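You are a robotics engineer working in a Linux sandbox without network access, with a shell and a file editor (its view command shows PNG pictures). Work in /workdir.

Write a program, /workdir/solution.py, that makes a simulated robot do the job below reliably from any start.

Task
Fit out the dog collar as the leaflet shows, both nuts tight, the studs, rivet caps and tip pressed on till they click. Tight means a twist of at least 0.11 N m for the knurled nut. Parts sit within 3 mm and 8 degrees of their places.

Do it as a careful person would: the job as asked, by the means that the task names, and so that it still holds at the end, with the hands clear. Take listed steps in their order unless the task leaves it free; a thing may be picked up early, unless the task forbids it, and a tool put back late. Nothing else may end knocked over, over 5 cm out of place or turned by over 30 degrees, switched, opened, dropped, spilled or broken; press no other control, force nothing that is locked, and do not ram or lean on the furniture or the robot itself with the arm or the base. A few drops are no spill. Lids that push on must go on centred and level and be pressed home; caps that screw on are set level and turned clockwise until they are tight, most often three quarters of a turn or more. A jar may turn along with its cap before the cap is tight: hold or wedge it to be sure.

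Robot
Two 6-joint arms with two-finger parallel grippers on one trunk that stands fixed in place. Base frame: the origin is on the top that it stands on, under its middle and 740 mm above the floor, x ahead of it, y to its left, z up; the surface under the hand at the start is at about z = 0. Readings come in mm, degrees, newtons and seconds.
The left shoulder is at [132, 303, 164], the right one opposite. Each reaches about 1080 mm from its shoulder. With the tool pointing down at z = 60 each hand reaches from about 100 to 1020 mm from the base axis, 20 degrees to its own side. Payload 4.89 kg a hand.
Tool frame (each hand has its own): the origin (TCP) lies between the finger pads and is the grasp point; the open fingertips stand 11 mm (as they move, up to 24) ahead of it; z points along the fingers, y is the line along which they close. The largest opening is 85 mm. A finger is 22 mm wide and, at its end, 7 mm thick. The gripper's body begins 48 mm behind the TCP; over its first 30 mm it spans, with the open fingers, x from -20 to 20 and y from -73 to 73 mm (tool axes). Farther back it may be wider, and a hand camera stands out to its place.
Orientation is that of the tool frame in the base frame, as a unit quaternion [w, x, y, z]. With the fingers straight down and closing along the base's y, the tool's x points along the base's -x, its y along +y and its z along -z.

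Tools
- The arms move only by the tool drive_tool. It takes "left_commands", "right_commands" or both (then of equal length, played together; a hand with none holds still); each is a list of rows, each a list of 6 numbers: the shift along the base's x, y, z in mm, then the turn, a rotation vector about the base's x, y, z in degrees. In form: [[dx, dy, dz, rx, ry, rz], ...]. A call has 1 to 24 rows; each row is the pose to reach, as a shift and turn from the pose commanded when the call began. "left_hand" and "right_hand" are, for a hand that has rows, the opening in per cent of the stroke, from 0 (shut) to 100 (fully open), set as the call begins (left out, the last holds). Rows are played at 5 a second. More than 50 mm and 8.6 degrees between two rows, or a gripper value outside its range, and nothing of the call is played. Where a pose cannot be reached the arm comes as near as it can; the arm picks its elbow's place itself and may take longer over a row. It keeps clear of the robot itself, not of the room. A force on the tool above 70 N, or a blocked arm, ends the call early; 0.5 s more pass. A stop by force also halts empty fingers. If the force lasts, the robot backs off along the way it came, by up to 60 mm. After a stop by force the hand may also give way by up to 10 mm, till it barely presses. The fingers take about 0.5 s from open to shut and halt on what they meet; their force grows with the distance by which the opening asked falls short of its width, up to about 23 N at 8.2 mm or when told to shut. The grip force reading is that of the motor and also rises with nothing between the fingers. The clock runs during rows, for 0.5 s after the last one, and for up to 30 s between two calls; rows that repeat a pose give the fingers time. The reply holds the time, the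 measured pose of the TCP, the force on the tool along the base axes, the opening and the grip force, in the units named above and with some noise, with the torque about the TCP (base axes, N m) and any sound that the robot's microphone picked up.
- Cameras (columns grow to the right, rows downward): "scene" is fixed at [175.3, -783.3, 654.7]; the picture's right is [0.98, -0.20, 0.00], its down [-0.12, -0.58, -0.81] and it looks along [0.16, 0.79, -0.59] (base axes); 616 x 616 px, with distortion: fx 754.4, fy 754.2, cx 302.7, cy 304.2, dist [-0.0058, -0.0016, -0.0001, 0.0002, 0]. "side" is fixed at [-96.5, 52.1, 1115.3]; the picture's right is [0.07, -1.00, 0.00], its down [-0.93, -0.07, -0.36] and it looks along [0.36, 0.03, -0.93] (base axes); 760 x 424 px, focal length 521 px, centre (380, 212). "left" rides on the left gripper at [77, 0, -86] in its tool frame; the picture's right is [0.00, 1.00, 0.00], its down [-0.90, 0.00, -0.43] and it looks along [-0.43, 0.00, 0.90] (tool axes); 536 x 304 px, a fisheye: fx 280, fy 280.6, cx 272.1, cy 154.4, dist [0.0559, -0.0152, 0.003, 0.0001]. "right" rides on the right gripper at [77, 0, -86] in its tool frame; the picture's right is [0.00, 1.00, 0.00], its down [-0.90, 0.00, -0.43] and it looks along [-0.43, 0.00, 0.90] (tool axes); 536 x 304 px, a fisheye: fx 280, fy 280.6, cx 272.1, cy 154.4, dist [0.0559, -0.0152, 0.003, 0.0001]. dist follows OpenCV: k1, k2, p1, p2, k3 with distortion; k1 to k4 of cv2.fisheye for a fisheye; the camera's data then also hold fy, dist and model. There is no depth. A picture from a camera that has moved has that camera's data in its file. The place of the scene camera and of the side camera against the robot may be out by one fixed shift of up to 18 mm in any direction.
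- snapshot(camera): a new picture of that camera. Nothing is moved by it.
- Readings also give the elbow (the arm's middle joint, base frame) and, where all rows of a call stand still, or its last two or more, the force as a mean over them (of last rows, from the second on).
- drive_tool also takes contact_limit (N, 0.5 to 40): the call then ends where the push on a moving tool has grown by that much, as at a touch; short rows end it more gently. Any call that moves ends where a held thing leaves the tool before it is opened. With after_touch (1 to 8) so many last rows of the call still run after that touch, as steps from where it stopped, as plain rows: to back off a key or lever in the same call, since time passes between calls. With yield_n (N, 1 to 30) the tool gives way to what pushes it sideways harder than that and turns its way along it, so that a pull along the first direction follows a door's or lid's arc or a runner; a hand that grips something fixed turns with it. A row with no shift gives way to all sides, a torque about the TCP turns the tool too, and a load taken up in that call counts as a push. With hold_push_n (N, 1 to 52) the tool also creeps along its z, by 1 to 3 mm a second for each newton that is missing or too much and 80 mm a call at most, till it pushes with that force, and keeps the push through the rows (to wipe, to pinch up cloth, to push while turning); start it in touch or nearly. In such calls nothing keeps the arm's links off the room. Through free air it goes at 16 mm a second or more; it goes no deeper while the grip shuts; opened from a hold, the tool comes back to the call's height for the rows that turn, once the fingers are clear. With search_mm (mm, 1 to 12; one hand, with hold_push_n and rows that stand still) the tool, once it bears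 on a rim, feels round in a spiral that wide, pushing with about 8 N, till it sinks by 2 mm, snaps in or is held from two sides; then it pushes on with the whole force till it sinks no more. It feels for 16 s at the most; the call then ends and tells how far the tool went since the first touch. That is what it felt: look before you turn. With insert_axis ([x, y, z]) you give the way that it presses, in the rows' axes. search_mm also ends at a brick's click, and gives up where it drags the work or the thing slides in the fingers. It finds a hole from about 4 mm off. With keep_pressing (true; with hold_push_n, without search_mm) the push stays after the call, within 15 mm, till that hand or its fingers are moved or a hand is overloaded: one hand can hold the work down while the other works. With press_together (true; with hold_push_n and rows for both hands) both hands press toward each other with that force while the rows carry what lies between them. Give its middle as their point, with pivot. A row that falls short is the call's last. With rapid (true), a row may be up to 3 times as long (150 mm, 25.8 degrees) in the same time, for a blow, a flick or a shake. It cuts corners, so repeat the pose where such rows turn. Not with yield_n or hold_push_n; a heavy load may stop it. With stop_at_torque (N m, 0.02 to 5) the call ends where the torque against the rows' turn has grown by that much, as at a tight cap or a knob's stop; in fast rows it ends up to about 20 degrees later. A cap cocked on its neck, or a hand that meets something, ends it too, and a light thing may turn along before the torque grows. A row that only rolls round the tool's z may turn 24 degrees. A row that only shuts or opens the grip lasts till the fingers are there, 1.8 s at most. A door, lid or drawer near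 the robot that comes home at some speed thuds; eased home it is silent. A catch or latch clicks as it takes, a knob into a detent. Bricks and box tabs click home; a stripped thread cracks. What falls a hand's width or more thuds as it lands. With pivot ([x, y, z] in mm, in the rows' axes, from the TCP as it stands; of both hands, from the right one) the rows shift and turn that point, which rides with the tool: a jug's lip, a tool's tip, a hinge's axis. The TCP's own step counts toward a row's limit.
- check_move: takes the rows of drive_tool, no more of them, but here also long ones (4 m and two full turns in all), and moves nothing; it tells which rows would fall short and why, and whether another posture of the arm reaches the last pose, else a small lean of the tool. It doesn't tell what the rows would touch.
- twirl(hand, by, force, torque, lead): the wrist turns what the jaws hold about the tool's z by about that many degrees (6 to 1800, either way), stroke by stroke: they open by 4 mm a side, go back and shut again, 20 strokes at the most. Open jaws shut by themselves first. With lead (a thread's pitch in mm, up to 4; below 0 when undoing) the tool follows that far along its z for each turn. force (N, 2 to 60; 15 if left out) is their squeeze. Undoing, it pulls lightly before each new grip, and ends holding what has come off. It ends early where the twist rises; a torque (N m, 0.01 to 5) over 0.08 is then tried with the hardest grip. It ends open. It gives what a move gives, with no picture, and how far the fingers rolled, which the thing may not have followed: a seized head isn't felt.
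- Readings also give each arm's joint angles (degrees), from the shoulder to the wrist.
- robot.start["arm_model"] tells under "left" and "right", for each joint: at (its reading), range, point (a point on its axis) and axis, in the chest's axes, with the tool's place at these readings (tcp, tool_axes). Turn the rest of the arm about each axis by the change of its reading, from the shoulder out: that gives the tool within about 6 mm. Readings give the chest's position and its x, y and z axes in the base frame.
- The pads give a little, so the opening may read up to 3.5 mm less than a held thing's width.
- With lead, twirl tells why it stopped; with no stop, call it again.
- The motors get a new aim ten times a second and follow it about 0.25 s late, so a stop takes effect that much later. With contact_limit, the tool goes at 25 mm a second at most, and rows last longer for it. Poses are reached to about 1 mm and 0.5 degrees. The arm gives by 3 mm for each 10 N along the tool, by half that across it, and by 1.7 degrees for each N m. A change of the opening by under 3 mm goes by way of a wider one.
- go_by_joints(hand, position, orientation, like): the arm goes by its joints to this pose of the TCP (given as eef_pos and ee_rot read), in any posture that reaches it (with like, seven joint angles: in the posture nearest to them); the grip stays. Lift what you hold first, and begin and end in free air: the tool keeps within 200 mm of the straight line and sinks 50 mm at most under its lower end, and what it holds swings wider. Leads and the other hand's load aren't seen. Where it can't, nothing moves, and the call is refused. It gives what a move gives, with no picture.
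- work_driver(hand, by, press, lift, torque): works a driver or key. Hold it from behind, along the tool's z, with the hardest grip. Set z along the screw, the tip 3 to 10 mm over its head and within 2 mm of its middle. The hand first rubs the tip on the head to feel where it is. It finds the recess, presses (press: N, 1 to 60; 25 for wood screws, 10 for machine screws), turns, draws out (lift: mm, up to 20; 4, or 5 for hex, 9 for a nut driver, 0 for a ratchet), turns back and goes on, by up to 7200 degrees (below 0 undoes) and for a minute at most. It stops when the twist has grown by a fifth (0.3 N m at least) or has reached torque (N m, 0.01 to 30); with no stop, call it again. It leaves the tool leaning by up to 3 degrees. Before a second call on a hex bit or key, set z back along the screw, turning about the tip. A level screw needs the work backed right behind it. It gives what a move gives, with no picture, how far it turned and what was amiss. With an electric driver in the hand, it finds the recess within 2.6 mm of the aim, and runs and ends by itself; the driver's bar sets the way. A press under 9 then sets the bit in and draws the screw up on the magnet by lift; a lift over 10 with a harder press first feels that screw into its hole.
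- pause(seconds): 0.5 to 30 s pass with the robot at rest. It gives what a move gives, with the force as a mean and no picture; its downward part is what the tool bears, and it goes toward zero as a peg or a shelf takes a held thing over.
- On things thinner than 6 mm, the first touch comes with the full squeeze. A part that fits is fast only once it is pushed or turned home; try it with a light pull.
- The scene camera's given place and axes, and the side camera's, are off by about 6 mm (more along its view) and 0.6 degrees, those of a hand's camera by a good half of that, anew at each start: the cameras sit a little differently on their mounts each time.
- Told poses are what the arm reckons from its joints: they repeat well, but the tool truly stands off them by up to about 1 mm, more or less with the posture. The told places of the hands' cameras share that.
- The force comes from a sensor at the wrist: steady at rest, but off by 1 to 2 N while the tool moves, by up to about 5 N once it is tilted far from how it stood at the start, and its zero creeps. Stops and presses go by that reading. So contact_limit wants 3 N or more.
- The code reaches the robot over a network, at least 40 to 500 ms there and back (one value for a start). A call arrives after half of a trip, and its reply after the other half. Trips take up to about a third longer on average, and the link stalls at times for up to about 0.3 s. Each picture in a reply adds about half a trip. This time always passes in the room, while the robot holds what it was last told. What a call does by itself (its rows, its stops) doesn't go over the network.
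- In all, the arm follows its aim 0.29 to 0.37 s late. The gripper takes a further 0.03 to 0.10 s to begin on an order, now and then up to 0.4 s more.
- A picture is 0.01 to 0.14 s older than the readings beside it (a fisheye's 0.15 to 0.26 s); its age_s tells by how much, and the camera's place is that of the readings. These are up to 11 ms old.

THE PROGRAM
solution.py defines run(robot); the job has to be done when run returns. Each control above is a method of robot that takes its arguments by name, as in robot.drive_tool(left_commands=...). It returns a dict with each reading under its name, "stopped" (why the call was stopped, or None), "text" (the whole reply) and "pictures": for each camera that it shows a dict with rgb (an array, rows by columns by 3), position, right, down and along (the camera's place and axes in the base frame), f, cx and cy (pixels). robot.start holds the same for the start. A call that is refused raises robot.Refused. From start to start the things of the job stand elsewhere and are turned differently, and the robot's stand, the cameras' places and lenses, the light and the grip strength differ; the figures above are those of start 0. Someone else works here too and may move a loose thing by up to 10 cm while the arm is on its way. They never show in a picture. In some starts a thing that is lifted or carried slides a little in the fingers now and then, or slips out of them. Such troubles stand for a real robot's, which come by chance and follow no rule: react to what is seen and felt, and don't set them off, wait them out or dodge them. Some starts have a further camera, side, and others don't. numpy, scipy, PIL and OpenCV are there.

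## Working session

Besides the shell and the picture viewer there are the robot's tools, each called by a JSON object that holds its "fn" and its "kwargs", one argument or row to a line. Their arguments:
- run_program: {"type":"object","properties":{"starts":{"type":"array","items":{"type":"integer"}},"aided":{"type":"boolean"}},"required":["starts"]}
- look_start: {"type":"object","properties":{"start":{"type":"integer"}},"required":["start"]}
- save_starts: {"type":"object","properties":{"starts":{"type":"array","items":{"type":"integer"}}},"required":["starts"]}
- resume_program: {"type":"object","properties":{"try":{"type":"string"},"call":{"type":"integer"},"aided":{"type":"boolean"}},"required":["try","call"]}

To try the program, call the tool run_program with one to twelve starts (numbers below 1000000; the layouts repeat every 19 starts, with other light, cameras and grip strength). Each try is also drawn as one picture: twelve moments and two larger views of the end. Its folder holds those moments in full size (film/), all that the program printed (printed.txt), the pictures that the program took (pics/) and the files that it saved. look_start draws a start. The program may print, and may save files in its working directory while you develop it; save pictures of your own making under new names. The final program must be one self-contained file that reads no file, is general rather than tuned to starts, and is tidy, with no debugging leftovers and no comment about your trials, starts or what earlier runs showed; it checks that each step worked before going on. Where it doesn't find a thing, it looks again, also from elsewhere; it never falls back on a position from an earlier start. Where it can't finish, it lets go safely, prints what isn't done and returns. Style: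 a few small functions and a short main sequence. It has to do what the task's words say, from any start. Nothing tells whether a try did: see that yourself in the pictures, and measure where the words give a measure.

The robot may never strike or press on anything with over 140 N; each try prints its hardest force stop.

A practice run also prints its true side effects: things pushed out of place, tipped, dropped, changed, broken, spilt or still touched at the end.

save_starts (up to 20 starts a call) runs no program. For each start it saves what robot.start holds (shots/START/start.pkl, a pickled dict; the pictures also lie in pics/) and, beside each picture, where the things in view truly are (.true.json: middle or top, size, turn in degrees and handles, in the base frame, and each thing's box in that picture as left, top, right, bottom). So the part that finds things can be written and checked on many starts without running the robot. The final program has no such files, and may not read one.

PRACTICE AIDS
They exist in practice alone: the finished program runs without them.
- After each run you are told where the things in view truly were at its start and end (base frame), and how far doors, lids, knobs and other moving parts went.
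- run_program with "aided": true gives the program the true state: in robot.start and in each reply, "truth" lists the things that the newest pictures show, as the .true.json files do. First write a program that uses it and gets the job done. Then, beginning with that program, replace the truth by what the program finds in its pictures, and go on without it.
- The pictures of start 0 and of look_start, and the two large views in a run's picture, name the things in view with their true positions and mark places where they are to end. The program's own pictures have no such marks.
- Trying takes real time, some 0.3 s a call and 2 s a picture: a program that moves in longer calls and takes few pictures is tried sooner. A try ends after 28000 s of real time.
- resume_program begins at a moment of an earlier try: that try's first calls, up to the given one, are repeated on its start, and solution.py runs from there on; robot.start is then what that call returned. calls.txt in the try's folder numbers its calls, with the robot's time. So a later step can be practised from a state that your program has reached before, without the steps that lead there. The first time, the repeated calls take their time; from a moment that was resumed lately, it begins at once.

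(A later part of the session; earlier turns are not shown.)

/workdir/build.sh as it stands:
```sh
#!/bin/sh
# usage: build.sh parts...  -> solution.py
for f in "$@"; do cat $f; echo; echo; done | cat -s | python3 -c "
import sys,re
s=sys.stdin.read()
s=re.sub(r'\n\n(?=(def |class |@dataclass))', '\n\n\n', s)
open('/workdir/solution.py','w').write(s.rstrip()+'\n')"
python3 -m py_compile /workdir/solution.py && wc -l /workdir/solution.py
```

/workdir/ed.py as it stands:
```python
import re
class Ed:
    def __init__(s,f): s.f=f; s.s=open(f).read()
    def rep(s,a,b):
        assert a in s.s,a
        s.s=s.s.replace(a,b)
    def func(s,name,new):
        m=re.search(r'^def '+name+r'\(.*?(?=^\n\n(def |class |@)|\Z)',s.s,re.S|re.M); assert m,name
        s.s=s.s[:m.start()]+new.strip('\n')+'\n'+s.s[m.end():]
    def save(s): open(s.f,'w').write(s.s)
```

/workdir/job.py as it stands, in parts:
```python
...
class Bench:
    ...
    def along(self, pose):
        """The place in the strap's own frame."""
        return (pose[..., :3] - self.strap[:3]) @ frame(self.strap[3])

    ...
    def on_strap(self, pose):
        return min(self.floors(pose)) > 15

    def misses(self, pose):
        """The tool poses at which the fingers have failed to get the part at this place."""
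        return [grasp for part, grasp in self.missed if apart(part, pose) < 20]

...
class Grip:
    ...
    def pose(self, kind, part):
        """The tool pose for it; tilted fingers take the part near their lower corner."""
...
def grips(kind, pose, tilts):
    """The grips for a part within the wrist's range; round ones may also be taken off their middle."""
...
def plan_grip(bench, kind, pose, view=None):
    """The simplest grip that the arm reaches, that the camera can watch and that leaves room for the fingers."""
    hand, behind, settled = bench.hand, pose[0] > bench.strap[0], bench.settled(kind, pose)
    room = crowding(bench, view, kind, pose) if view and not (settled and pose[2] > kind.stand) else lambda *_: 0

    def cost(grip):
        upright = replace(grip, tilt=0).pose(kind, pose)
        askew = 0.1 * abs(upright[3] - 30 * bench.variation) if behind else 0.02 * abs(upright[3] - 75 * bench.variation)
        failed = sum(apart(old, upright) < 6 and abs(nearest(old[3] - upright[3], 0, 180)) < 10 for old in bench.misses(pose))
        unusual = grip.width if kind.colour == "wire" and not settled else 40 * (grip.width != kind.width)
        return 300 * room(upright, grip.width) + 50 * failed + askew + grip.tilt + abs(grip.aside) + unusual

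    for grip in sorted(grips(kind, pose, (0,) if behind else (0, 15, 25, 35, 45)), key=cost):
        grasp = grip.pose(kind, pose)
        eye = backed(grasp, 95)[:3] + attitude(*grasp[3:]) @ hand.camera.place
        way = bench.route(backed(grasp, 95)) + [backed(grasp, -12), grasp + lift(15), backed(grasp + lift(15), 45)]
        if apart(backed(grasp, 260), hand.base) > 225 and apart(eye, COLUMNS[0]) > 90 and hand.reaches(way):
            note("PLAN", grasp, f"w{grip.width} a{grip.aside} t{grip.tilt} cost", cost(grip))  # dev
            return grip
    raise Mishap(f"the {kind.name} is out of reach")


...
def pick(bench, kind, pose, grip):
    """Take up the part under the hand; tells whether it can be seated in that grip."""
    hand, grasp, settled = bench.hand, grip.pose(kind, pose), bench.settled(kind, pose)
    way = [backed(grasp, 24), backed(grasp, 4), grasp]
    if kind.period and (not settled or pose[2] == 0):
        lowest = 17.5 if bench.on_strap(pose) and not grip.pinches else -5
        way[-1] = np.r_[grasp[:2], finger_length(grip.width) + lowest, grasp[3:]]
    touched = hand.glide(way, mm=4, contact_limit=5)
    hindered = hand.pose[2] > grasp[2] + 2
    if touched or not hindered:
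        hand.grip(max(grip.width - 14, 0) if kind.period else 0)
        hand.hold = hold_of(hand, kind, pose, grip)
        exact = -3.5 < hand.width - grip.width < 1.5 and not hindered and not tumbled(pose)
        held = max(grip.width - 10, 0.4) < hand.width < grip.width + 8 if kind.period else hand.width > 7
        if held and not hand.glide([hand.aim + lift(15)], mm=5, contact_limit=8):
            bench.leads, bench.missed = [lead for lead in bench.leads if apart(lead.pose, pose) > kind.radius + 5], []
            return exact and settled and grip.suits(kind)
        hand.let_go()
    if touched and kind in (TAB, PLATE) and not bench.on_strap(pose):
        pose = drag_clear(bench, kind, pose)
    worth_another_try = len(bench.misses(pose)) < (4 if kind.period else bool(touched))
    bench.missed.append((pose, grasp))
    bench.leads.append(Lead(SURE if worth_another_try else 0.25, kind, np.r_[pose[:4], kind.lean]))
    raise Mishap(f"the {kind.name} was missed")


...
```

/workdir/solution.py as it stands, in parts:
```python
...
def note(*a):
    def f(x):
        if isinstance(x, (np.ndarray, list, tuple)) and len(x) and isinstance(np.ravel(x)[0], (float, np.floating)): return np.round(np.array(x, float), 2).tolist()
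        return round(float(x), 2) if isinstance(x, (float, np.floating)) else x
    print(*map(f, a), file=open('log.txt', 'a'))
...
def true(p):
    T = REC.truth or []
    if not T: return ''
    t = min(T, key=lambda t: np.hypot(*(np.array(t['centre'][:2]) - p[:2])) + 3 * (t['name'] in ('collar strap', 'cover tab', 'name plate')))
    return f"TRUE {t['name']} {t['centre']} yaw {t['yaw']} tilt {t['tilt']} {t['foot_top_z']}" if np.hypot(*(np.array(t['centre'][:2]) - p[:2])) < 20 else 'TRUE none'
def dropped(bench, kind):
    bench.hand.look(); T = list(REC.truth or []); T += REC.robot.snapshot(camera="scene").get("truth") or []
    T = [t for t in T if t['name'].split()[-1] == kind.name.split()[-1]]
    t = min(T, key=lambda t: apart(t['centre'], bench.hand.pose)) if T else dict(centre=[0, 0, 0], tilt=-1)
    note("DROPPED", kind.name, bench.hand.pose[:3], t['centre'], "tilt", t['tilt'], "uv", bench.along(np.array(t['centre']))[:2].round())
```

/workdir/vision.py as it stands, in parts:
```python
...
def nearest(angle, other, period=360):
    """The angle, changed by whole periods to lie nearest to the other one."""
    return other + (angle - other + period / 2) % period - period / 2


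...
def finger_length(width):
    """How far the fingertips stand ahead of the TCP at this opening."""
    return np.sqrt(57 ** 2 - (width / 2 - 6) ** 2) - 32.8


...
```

```bash
cd /workdir && cat misses.py; for d in runs/03[01]_*; do echo "== $d"; python3 misses.py $d buckle 14 | cut -c1-170; done 2>&1 | head -120
```

```text
import sys,re
d=sys.argv[1]; kind=sys.argv[2]; n=int(sys.argv[3]) if len(sys.argv)>3 else 9
L=open(d+'/log.txt').read().split('\n'); on=False; out=[]
for i,l in enumerate(L):
    m=re.search(r'picture (\d+)',l)
    if m: last=int(m.group(1))
    if l.startswith('====='): on=kind in l
    if l.startswith('PLAN') and L[i-1].startswith('LOCATE'): plan=re.sub(r'\.0\b','',l[5:]); plan=re.sub(r'(\.\d)\d',r'\1',plan)
    if on and l.startswith('LOCATE') and not L[i+1].startswith('PLAN') and L[i+1].startswith('  #'):
        c=[re.match(r'  #\d+ \S+ (\d+) r \[\S+, \S+, (\S+)\] (\S+) F \[\S+, \S+, (\S+)\] Mz \S+ w (\S+) (\S+)',x) for x in L[i+1:i+5]]
        s=' '.join(f'z{x.group(2)}/w{x.group(5)}' for x in c[:3] if x)
        t=re.search(r'TRUE .*?(\[.*)',l)
        f=re.search(r'\[(.*?)\]',l).group(1).split(', ')
        out.append(f"{last} f{f[2][:-2]} T{re.sub(r'[.]0','',t.group(1)) if t else '-'} | {plan} | {s}")
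print('\n'.join(out[-n:]))
== runs/030_start209
14 f13 T[200, 323, 16] yaw -85 tilt 0 [13, 18] | [199.6, 322.2, 33.1, -85.0, 0] w44 a0 t0 cost 1.7 | z33.3/w53.2 z33.5/w44.1 z48.7/w44.1
18 f5 T[254, 319, 7] yaw -87 tilt 12 [0, 14] | [273.5, 319.4, 27.2, 91.6, 0] w4.3 a0 t0 cost 4.6 | z54.9/w13.1 z26.8/w13.1 z28.8/w0.0
20 f5 T[239, 320, 8] yaw -91 tilt 0 [5, 10] | [258.1, 319.5, 27.2, -91.1, 0] w4.3 a0 t0 cost 4.6 | z55.4/w13.7 z29.3/w13.7 z29.3/w4.8
22 f0 T[223, 73, 3] yaw 0 tilt 0 [0, 5] | [223.6, 73.2, 22.2, 0, 0] w44 a0 t0 cost 0 | z22.5/w52.8 z22.6/w44.1 z36.7/w44.1
== runs/030_start217
14 f13 T[183, 302, 16] yaw -90 tilt 0 [13, 18] | [183.5, 302.4, 33.1, 89.6, 0] w44 a0 t0 cost 1.7 | z33.3/w53.2 z33.5/w44.0 z48.2/w44.0
== runs/030_start218
14 f13 T[270, 286, 16] yaw -89 tilt 0 [13, 18] | [269.3, 285.9, 33.1, -89.8, 0] w44 a0 t0 cost 1.8 | z32.8/w53.3 z33.1/w44.0 z48.0/w44.0
== runs/030_start219
14 f13 T[244, 197, 16] yaw -77 tilt 0 [13, 18] | [244.4, 195.7, 33.1, -76.4, 0] w44 a0 t0 cost 1.5 | z33.2/w53.2 z33.4/w43.9 z47.8/w43.9
18 f0 T[325, 199, 3] yaw -108 tilt 0 [0, 5] | [338.7, 194.0, 22.9, -16.7, 0] w38.6 a15 t0 cost 77.7 | z32.5/w47.5 z32.4/w24.8 z32.5/w47.5
20 f0 T[325, 199, 3] yaw -108 tilt 0 [0, 5] | [305.7, 203.4, 24.3, -108.1, 0] w4.3 a0 t0 cost 59.2 | z52.7/w12.8 z28.4/w12.8 z28.4/w0.0
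22 f0 T[325, 199, 3] yaw -108 tilt 0 [0, 5] | [343.1, 191.5, 24.3, 71.9, 0] w4.3 a0 t0 cost 67.2 | z53.0/w12.8 z35.6/w12.8 z35.5/w0.0
24 f0 T[325, 199, 3] yaw -108 tilt 0 [0, 5] | [305.6, 203.3, 24.3, 72.9, 0] w4.3 a0 t0 cost 102.6 | z52.6/w12.8 z28.3/w12.8 z28.2/w0.0
26 f0 T[325, 199, 3] yaw -108 tilt 0 [0, 5] | [343.5, 192.0, 24.3, -106.7, 0] w4.3 a0 t0 cost 121.3 | z52.3/w13.7 z35.7/w13.7 z35.6/w0.0
29 f0 T[325, 199, 3] yaw -108 tilt 0 [0, 5] | [339.2, 193.3, 22.9, -16.7, 0] w38.6 a15 t0 cost 128.1 | z32.3/w47.2 z34.8/w24.4 z34.7/w47.2
32 f0 T[325, 199, 3] yaw -108 tilt 0 [0, 5] | [305.8, 203.5, 24.3, 73.3, 0] w4.3 a0 t0 cost 157.1 | z52.2/w13.7 z28.3/w13.7 z28.3/w0.0
35 f0 T[325, 199, 3] yaw -108 tilt 0 [0, 5] | [324.8, 197.2, 22.2, -106.8, 0] w44 a0 t0 cost 158.7 | z31.4/w53.2 z31.4/w30.4 z31.4/w53.2
== runs/030_start220
14 f13 T[244, 258, 16] yaw -87 tilt 0 [13, 18] | [244.5, 257.6, 33.1, -86.4, 0] w44 a0 t0 cost 1.7 | z33.0/w53.2 z33.2/w44.0 z47.8/w44.0
== runs/030_start221
14 f13 T[171, 179, 16] yaw -67 tilt 0 [13, 18] | [171.2, 178.1, 33.1, -66.6, 0] w44 a0 t0 cost 1.3 | z33.1/w53.2 z33.4/w44.0 z48.2/w44.0
19 f5 T[211, 179, 8] yaw -65 tilt 0 [5, 10] | [229.5, 187.1, 27.2, 114.7, 0] w4.3 a0 t0 cost 5.0 | z55.5/w13.5 z29.2/w13.5 z29.4/w4.8
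21 f0 T[267, 217, 3] yaw -180 tilt 0 [0, 5] | [266.7, 216.6, 22.2, 0, 0] w44 a0 t0 cost 1.5 | z21.8/w52.8 z22.0/w44.0 z37.1/w44.0
24 f0 T[309, 238, 3] yaw 180 tilt 0 [0, 5] | [309.2, 238, 22.2, 0, 0] w44 a0 t0 cost 1.5 | z22.2/w53.2 z22.4/w44.0 z36.9/w44.0
== runs/030_start222
14 f13 T[161, 285, 16] yaw -95 tilt 0 [13, 18] | [161.4, 284.3, 33.1, 84.4, 0] w44 a0 t0 cost 1.6 | z33.4/w53.2 z33.5/w44.0 z48.5/w44.0
18 f0 T[240, 292, 10] yaw -97 tilt 18 [-1, 20] | [220.7, 296.3, 24.3, 87.2, 0] w4.3 a0 t0 cost 142.8 | z52.2/w12.8 z29.2/w12.8 z29.2/w0.0
20 f5 T[256, 293, 15] yaw -93 tilt 15 [6, 23] | [235.9, 291.3, 27.2, -96.6, 0] w4.3 a0 t0 cost 5.4 | z55.5/w13.6 z33.6/w13.6 z33.7/w0.0
22 f5 T[272, 289, 20] yaw -96 tilt 17 [10, 29] | [252.8, 294.9, 27.2, 86.6, 0] w4.3 a0 t0 cost 156.0 | z56.1/w13.2 z44.4/w12.8 z44.4/w0.0
24 f13 T[277, 290, 20] yaw -99 tilt 9 [14, 26] | [256.7, 294.5, 35.2, 82.1, 0] w4.3 a0 t0 cost 140.7 | z63.3/w12.8 z39.7/w12.8 z40.9/w0.0
26 f13 T[278, 290, 20] yaw -95 tilt 0 [17, 22] | [257.5, 290.4, 35.2, -96.5, 0] w4.3 a0 t0 cost 145.7 | z63.3/w12.8 z38.4/w12.8 z38.5/w5.2
28 f0 T[205, 60, 3] yaw 1 tilt 0 [0, 5] | [205.4, 60.0, 22.2, 0, 0] w44 a0 t0 cost 1.4 | z22.6/w52.8 z22.6/w44.0 z37.0/w44.0
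31 f0 T[207, 48, 3] yaw 0 tilt 0 [0, 5] | [207.6, 47.6, 22.2, 0, 0] w44 a0 t0 cost 0 | z22.4/w53.2 z22.5/w44.0 z37.2/w44.0
34 f0 T[207, 48, 3] yaw 0 tilt 0 [0, 5] | [207.6, 47.6, 22.2, 0, 0] w44 a0 t0 cost 1.5 | z22.2/w53.2 z22.2/w44.0 z37.6/w44.0
37 f0 T[207, 48, 3] yaw 0 tilt 0 [0, 5] | [206.9, 47.6, 22.2, 0, 0] w44 a0 t0 cost 1.5 | z21.8/w53.2 z22.1/w44.0 z37.4/w44.0
== runs/030_start227
14 f13 T[185, 363, 16] yaw -97 tilt 0 [13, 18] | [205.4, 361.0, 35.2, 83.9, 0] w4.3 a0 t0 cost 41.6 | z63.1/w12.8 z37.1/w12.8 z37.0/w4.9
16 f0 T[205, 136, 3] yaw 180 tilt 0 [0, 5] | [205.6, 116.5, 24.3, 0, 0] w4.3 a0 t0 cost 41.5 | z52.8/w13.7 z24.4/w13.7 z24.4/w4.9
18 f0 T[205, 129, 3] yaw 180 tilt 0 [0, 5] | [205.6, 129.4, 22.2, 0, 0] w44 a0 t0 cost 5.1 | z22.2/w52.7 z22.4/w43.9 z37.1/w43.9
== runs/031_start210
14 f13 T[178, 252, 16] yaw -83 tilt 0 [13, 18] | [179.0, 251.3, 33.1, -83.8, 0] w44 a0 t0 cost 1.6 | z33.2/w53.3 z33.5/w43.9 z48.0/w43.9
18 f0 T[279, 266, 3] yaw -87 tilt 0 [0, 5] | [279.8, 266.3, 24.3, 93.5, 0] w4.3 a0 t0 cost 40.3 | z51.6/w13.0 z24.5/w13.0 z24.5/w3.2
22 f0 T[279, 266, 3] yaw -86 tilt 0 [0, 5] | [279.5, 265.0, 24.3, -86.7, 0] w4.3 a0 t0 cost 40.2 | z51.8/w13.7 z24.4/w13.7 z24.4/w3.2
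30 f0 T[273, 97, 3] yaw -15 tilt 0 [0, 5] | [274.2, 96.2, 22.2, -15.3, 0] w44 a0 t0 cost 1.9 | z20.5/w53.3 z22.0/w43.9 z35.6/w43.9
== runs/031_start211
14 f13 T[280, 205, 16] yaw -105 tilt 0 [13, 18] | [278.9, 204.6, 33.1, 74.3, 0] w44 a0 t0 cost 1.4 | z32.9/w53.2 z33.2/w44.0 z48.6/w44.0
== runs/031_start212
14 f13 T[275, 302, 16] yaw -90 tilt 0 [13, 18] | [274.1, 302.3, 33.1, -88.3, 0] w44 a0 t0 cost 1.7 | z33.1/w53.3 z33.5/w43.9 z48.0/w43.9
18 f5 T[347, 292, 11] yaw -90 tilt 25 [-1, 23] | [326.7, 291.7, 27.2, 97.2, 0] w4.3 a0 t0 cost 109.7 | z55.5/w13.2 z30.9/w13.2 z30.9/w0.0
20 f5 T[347, 292, 11] yaw -90 tilt 25 [-1, 22] | [326.9, 293.3, 27.2, -96.6, 0] w4.3 a0 t0 cost 109.7 | z55.5/w12.7 z30.6/w12.7 z30.6/w0.0
22 f5 T[347, 292, 11] yaw -90 tilt 25 [-1, 23] | [346.3, 294.2, 27.2, -84.0, 0] w4.3 a0 t0 cost 115.7 | z55.4/w12.7 z36.3/w12.7 z36.9/w0.0
24 f5 T[348, 292, 11] yaw -92 tilt 25 [-1, 23] | [326.8, 292.3, 27.2, 93.8, 0] w4.3 a0 t0 cost 159.6 | z55.7/w13.7 z31.2/w13.7 z31.2/w0.0
26 f5 T[347, 292, 11] yaw -92 tilt 25 [-1, 23] | [327.1, 294.3, 27.2, -100.3, 0] w4.3 a0 t0 cost 152.9 | z55.3/w13.2 z31.0/w13.2 z30.9/w0.0
29 f5 T[347, 292, 11] yaw -92 tilt 24 [-1, 23] | [345.7, 294.1, 27.2, -83.6, 0] w4.3 a0 t0 cost 110.3 | z54.7/w12.7 z36.1/w12.7 z37.0/w0.0
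32 f5 T[346, 292, 11] yaw -90 tilt 24 [-1, 22] | [344.6, 293.9, 27.2, 98.1, 0] w4.3 a0 t0 cost 96.7 | z55.3/w12.7 z40.3/w12.7 z40.3/w0.0
== runs/031_start228
14 f13 T[201, 323, 16] yaw -85 tilt 0 [13, 18] | [200.2, 322.4, 33.1, -83.8, 0] w44 a0 t0 cost 1.6 | z33.2/w53.2 z33.5/w44.0 z47.9/w44.0
26 f13 T[215, 322, 14] yaw -83 tilt 18 [5, 23] | [214.5, 321.9, 33.1, 94, 0] w44 a0 t0 cost 0.3 | z33.4/w53.2 z35.5/w30.5 z35.5/w53.2
28 f5 T[225, 322, 13] yaw -86 tilt 16 [5, 22] | [225.9, 320.0, 27.2, -83.3, 0] w4.3 a0 t0 cost 4.4 | z55.2/w13.5 z36.9/w13.5 z38.2/w0.0
30 f5 T[223, 321, 14] yaw -86 tilt 17 [5, 23] | [223.8, 318.1, 27.2, -83.3, 0] w4.3 a0 t0 cost 55.9 | z55.2/w13.5 z36.9/w13.5 z36.8/w0.0
32 f5 T[226, 318, 13] yaw -82 tilt 12 [5, 21] | [246.2, 323.2, 27.2, 97.2, 0] w4.3 a0 t0 cost 24.5 | z55.5/w13.2 z32.6/w13.2 z33.6/w0.0
34 f5 T[227, 320, 13] yaw -85 tilt 15 [5, 21] | [246.8, 319.9, 27.2, -83.5, 0] w4.3 a0 t0 cost 75.1 | z55.5/w13.2 z32.5/w13.2 z33.7/w0.0
39 f5 T[227, 319, 13] yaw -82 tilt 12 [5, 21] | [208.1, 313.0, 27.2, -79.3, 0] w4.3 a0 t0 cost 105.4 | z55.1/w12.7 z36.9/w12.7 z37.1/w5.1
41 f0 T[208, 87, 3] yaw 0 tilt 0 [0, 5] | [207.9, 86.3, 22.2, 0, 0] w44 a0 t0 cost 1.5 | z20.2/w53.2 z22.0/w44.0 z35.3/w44.0
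== runs/031_start236
14 f13 T[183, 302, 16] yaw -90 tilt 0 [13, 18] | [182.9, 301.0, 33.1, -89.5, 0] w44 a0 t0 cost 1.7 | z33.3/w53.2 z33.3/w44.0 z47.7/w44.0
26 f13 T[275, 289, 20] yaw -93 tilt 7 [15, 25] | [255.6, 290.5, 35.2, 89.5, 0] w4.3 a0 t0 cost 86.9 | z63.7/w13.3 z39.4/w13.3 z39.3/w4.8
28 f0 T[207, 65, 3] yaw -180 tilt 0 [0, 5] | [206.9, 64.3, 22.2, 0, 0] w44 a0 t0 cost 1.5 | z20.4/w53.2 z22.1/w44.0 z35.5/w44.0
32 f5 T[238, 258, 12] yaw 103 tilt 10 [5, 18] | [238.5, 255.3, 27.2, -78.4, 0] w4.3 a0 t0 cost 24.1 | z55.2/w13.6 z35.2/w13.6 z36.8/w0.0
34 f13 T[239, 259, 12] yaw 101 tilt 10 [5, 19] | [237.8, 258.9, 35.2, -81.8, 0] w4.3 a0 t0 cost 63.1 | z63.7/w13.3 z35.4/w13.3 z36.8/w0.0
36 f5 T[238, 259, 11] yaw 97 tilt 10 [5, 18] | [218.5, 257.2, 27.2, 98.4, 0] w4.3 a0 t0 cost 109.7 | z55.2/w13.3 z31.2/w12.8 z33.5/w0.0
38 f5 T[238, 260, 12] yaw 98 tilt 10 [5, 18] | [238.1, 257.2, 27.2, -83.6, 0] w4.3 a0 t0 cost 123.1 | z55.3/w13.6 z38.9/w13.6 z38.9/w0.0
40 f5 T[238, 260, 12] yaw 97 tilt 10 [5, 18] | [218.4, 255.4, 27.2, -85.2, 0] w4.3 a0 t0 cost 150.2 | z54.8/w13.6 z31.2/w13.6 z33.6/w0.0
43 f5 T[240, 259, 12] yaw 94 tilt 11 [5, 18] | [258.7, 262.4, 27.2, 95.5, 0] w4.3 a0 t0 cost 161.8 | z55.2/w12.8 z39.9/w12.8 z40.8/w0.0
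== runs/031_start238
14 f13 T[244, 197, 16] yaw -77 tilt 0 [13, 18] | [244.3, 197.7, 33.1, -77.5, 0] w44 a0 t0 cost 1.5 | z33.0/w53.1 z33.2/w44.0 z48.6/w44.0
== runs/031_start241
14 f13 T[161, 285, 16] yaw -95 tilt 0 [13, 18] | [161.8, 285.8, 33.1, 84.3, 0] w44 a0 t0 cost 1.6 | z33.1/w53.2 z33.2/w44.1 z48.3/w44.1
26 f19 T[296, 288, 20] yaw -90 tilt 0 [17, 22] | [295.8, 288.7, 41.2, 90.8, 0] w4.3 a0 t0 cost 160.3 | z69.7/w13.1 z46.7/w13.1 z46.7/w0.0
28 f19 T[296, 288, 20] yaw -90 tilt 0 [17, 22] | [276.2, 289.7, 41.2, -89.2, 0] w4.3 a0 t0 cost 160.2 | z69.3/w13.1 z46.5/w13.1 z46.5/w0.0
30 f19 T[295, 288, 20] yaw -90 tilt 0 [17, 22] | [315.5, 290.6, 41.2, -89.2, 0] w4.3 a0 t0 cost 163.2 | z69.6/w13.7 z46.7/w13.7 z46.7/w0.0
32 f19 T[296, 288, 20] yaw -90 tilt 0 [17, 22] | [295.2, 289.3, 41.2, 89.8, 0] w4.3 a0 t0 cost 204.6 | z69.1/w13.7 z46.8/w13.7 z46.8/w0.0
34 f19 T[296, 288, 20] yaw -90 tilt 0 [17, 22] | [276.1, 288.8, 41.2, -90.3, 0] w4.3 a0 t0 cost 210.3 | z69.3/w13.7 z46.4/w13.7 z46.4/w0.0
45 f19 T[295, 288, 20] yaw -90 tilt 0 [17, 22] | [315.1, 288.7, 41.2, -89.5, 0] w4.3 a0 t0 cost 206.0 | z69.0/w13.1 z46.7/w13.1 z46.6/w0.0
56 f19 T[296, 289, 20] yaw -90 tilt 0 [17, 22] | [310.4, 289.4, 39.8, -0.2, 0] w38.6 a15 t0 cost 245.8 | z43.5/w48.1 z45.8/w25.3 z45.9/w48.1
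== runs/031_start246
14 f13 T[185, 363, 16] yaw -97 tilt 0 [13, 18] | [205.1, 359.9, 35.2, 83.5, 0] w4.3 a0 t0 cost 41.6 | z63.6/w13.3 z37.4/w13.3 z37.3/w4.9
16 f0 T[206, 122, 3] yaw -180 tilt 0 [0, 5] | [207.0, 121.6, 22.2, 0, 0] w44 a0 t0 cost 1.5 | z20.4/w52.8 z22.1/w44.1 z35.3/w44.1
20 f0 T[234, 195, 11] yaw 152 tilt 9 [5, 18] | [237.8, 193.7, 24.3, -28.2, 0] w4.3 a0 t0 cost 44.2 | z52.0/w13.3 z40.9/w13.3 z40.8/w0.0
22 f13 T[234, 196, 11] yaw 152 tilt 9 [5, 18] | [243.1, 212.5, 35.2, -29.2, 0] w4.3 a0 t0 cost 18.4 | z63.5/w13.3 z36.4/w12.8 z36.5/w5.2
24 f0 T[211, 123, 3] yaw -180 tilt 0 [0, 5] | [211.0, 122.3, 22.2, 0, 0] w44 a0 t0 cost 0 | z20.4/w52.8 z22.2/w44.1 z35.3/w29.9
28 f0 T[211, 123, 3] yaw -180 tilt 0 [0, 5] | [210.4, 121.6, 22.2, 0, 0] w44 a0 t0 cost 0 | z20.5/w53.1 z21.9/w44.1 z34.9/w44.1
```

```bash
cd /workdir && cat slips.py; python3 slips.py | cut -c1-170 | tail -70
```

```text
import glob,re,sys
n=0
for f in sorted(glob.glob('runs/0[2-9]*_start*/log.txt')):
    if f<'runs/'+(sys.argv[1] if len(sys.argv)>1 else '020'): continue
    L=open(f).read().split('\n'); step=''; out=[]
    for i,l in enumerate(L):
        if l.startswith('====='): step=l[6:]
        if l.startswith('MISHAP the part slipped'):
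            d=[x for x in L[i:i+4] if x.startswith('DROPPED') and 'tilt' in x]
            t=float(L[i-1].split()[1]) if L[i-1].startswith('  #') else 0
            t0=None
            for x in L[i-1::-1][:12]:
                m=re.search(r'#\d+ (\S+) 1 r .* w (\S+) (\S+)',x)
                if m and float(m.group(3))>10: t0=float(m.group(1)); break
            out.append(f"{step.rsplit(' ',1)[0].split()[-1]}@{(t-t0) if t0 else -1:.1f}s "+(re.sub(r'\.0\b','',d[0][d[0].index('tilt'):]).replace('tilt ','t').replace(' uv ','') if d else ''))
    n+=1
    if out: print(f.split('/')[1],'; '.join(out))
print(n)
020_start117 stud@6.1s 
021_start123 buckle@3.9s ; nut@5.0s 
022_start126 stud@3.7s 
022_start131 stud@5.2s ; stud@10.5s 
022_start132 tip@4.0s 
022_start134 tip@2.0s 
023_start143 rivet@5.2s 
024_start163 plate@12.6s t0[29, 0]; stud@5.1s t0[54, -60]
024_start164 nut@3.8s t90[-123, -2]; nut@3.6s t4[-206, -0]
024_start166 stud@8.5s t0[-98, -10]; stud@8.5s t117[85, -10]
024_start167 nut@3.0s t0[-121, -53]; plate@11.4s t0[16, -146]
024_start168 buckle@3.5s t0[-327, -78]; stud@5.3s t88[100, -48]
024_start169 tab@5.8s t18[-160, -40]; plate@4.5s t22[22, -95]
025_start173 nut@3.5s t0[-205, -1]
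025_start176 stud@2.9s t0[91, 1]
025_start177 nut@3.3s t93[-107, -48]; tip@3.5s t11[47, -77]; tip@4.1s t11[70, -64]; tip@4.5s t11[138, -75]
026_start178 stud@4.6s t117[-43, 0]
026_start180 stud@6.7s t0[-96, -60]
026_start184 buckle@3.7s t0[-237, -100]; plate@5.3s t12[-54, -57]; tip@4.1s t15[73, -53]
026_start187 stud@11.8s t0[123, 0]
026_start189 buckle@13.1s t0[-240, 0]; plate@6.4s t12[-40, -60]
027_start193 stud@6.0s t119[335, -30]; stud@6.3s t0[123, -0]
027_start194 ring@-1.0s t28[-239, -126]
027_start196 buckle@4.3s t24[-293, -29]; buckle@4.2s t0[-323, -61]; buckle@7.1s t9[-252, -4]
028_start200 ring@4.5s t0[-275, -62]
028_start203 tab@3.7s t18[-126, -43]; tab@5.3s t0[-121, -61]
028_start208 tip@-1.0s t33[232, -61]
030_start209 buckle@4.6s t24[-103, -63]
030_start219 plate@4.8s t26[33, -47]; plate@5.4s t0[86, -165]
030_start227 ring@6.0s t0[-129, 0]
031_start210 buckle@3.7s t0[-216, -67]; buckle@5.7s t0[-47, -73]; tab@6.6s t0[34, -120]; plate@1.9s t0[87, -92]; tip@4.1s t17[160, -49]
031_start246 buckle@2.5s t0[-23, -85]; ring@4.3s t21[-123, -55]; plate@3.9s t13[8, -55]
98
```

```bash
cd /workdir && cp job.py job_v7.py && cp motion.py motion_v7.py && cp vision.py vision_v7.py && python3 - <<'E'
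from ed import Ed
e=Ed('job.py')
e.rep('''abs(nearest(old[3] - upright[3], 0, 180)) < 10 for old in bench.misses(pose))''','''abs(nearest(old[3] - upright[3], 0, 180)) < 20 for old in bench.misses(pose))''')
e.rep('''return 300 * room(upright, grip.width) + 50 * failed + askew''','''return 300 * room(upright, grip.width) + (150 if kind.period else 50) * failed + askew''')
e.rep('''    for grip in sorted(grips(kind, pose, (0,) if behind else (0, 15, 25, 35, 45)), key=cost):
        grasp = grip.pose(kind, pose)
''','''    options = grips(kind, pose, (0,) if behind else (0, 15, 25, 35, 45))
    for grip in sorted((grip for grip in options if not (grip.pinches and bench.on_strap(pose))), key=cost):
        grasp = grip.pose(kind, pose)
''')
e.rep('''        lowest = 17.5 if bench.on_strap(pose) and not grip.pinches else -5
        way[-1] = np.r_[grasp[:2], finger_length(grip.width) + lowest, grasp[3:]]
''','''        way[-1] = np.r_[grasp[:2], finger_length(grip.width) + bench.lowest(pose, grasp), grasp[3:]]
''')
e.rep('''    def misses(self, pose):''','''    def lowest(self, pose, grasp):
        """How low the fingertips may go for a part at this place without taking the strap or its pad as well."""
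        return (22 if -228 < self.along(grasp)[0] < -138 else 17.5) if self.on_strap(pose) else -5

    def misses(self, pose):''')
e.save()
E
cat > final.sh <<'E'
#!/bin/sh
# final build: no dev lines
cd /workdir
grep -v '# dev' job.py > /tmp/job_final.py
./build.sh vision.py motion.py /tmp/job_final.py && cp solution.py final_latest.py
python3 -m pyflakes solution.py 2>/dev/null; grep -n "note(\|true(\|dropped(" solution.py
E
chmod +x final.sh; ./final.sh; cat summ.py
```

```text
1165 /workdir/solution.py
import sys,glob,re
for d in sorted(glob.glob(f'runs/{sys.argv[1]}_*')):
    L=open(d+'/log.txt').read().split('\n'); step=''; o=[]
    for l in L:
        if l.startswith('====='): step=l[6:]
        if l.startswith(('MISHAP','PICK FAILED','Traceback')): o.append(f'{step}: {l[:70]}')
        if 'out of reach, appr' in l or 'above 70' in l or 'blocked' in l: o.append(f'{step}: {l[:50]}..{l[80:200]}')
    print(d[5:],'snaps',sum('heard: snap' in l for l in L),'wring',sum(l.startswith('WRING True') for l in L),sum(l.startswith('WRING False') for l in L),'search',sum(l.startswith('SEARCHED') for l in L),'top',sum(l.startswith('LOWERED 22') for l in L),'again',sum(l.startswith('AGAIN') for l in L),'down',sum(l.startswith('ROOM') for l in L))
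    for x in o[:int(sys.argv[2]) if len(sys.argv)>2 else 4]: print('    ',x)
```

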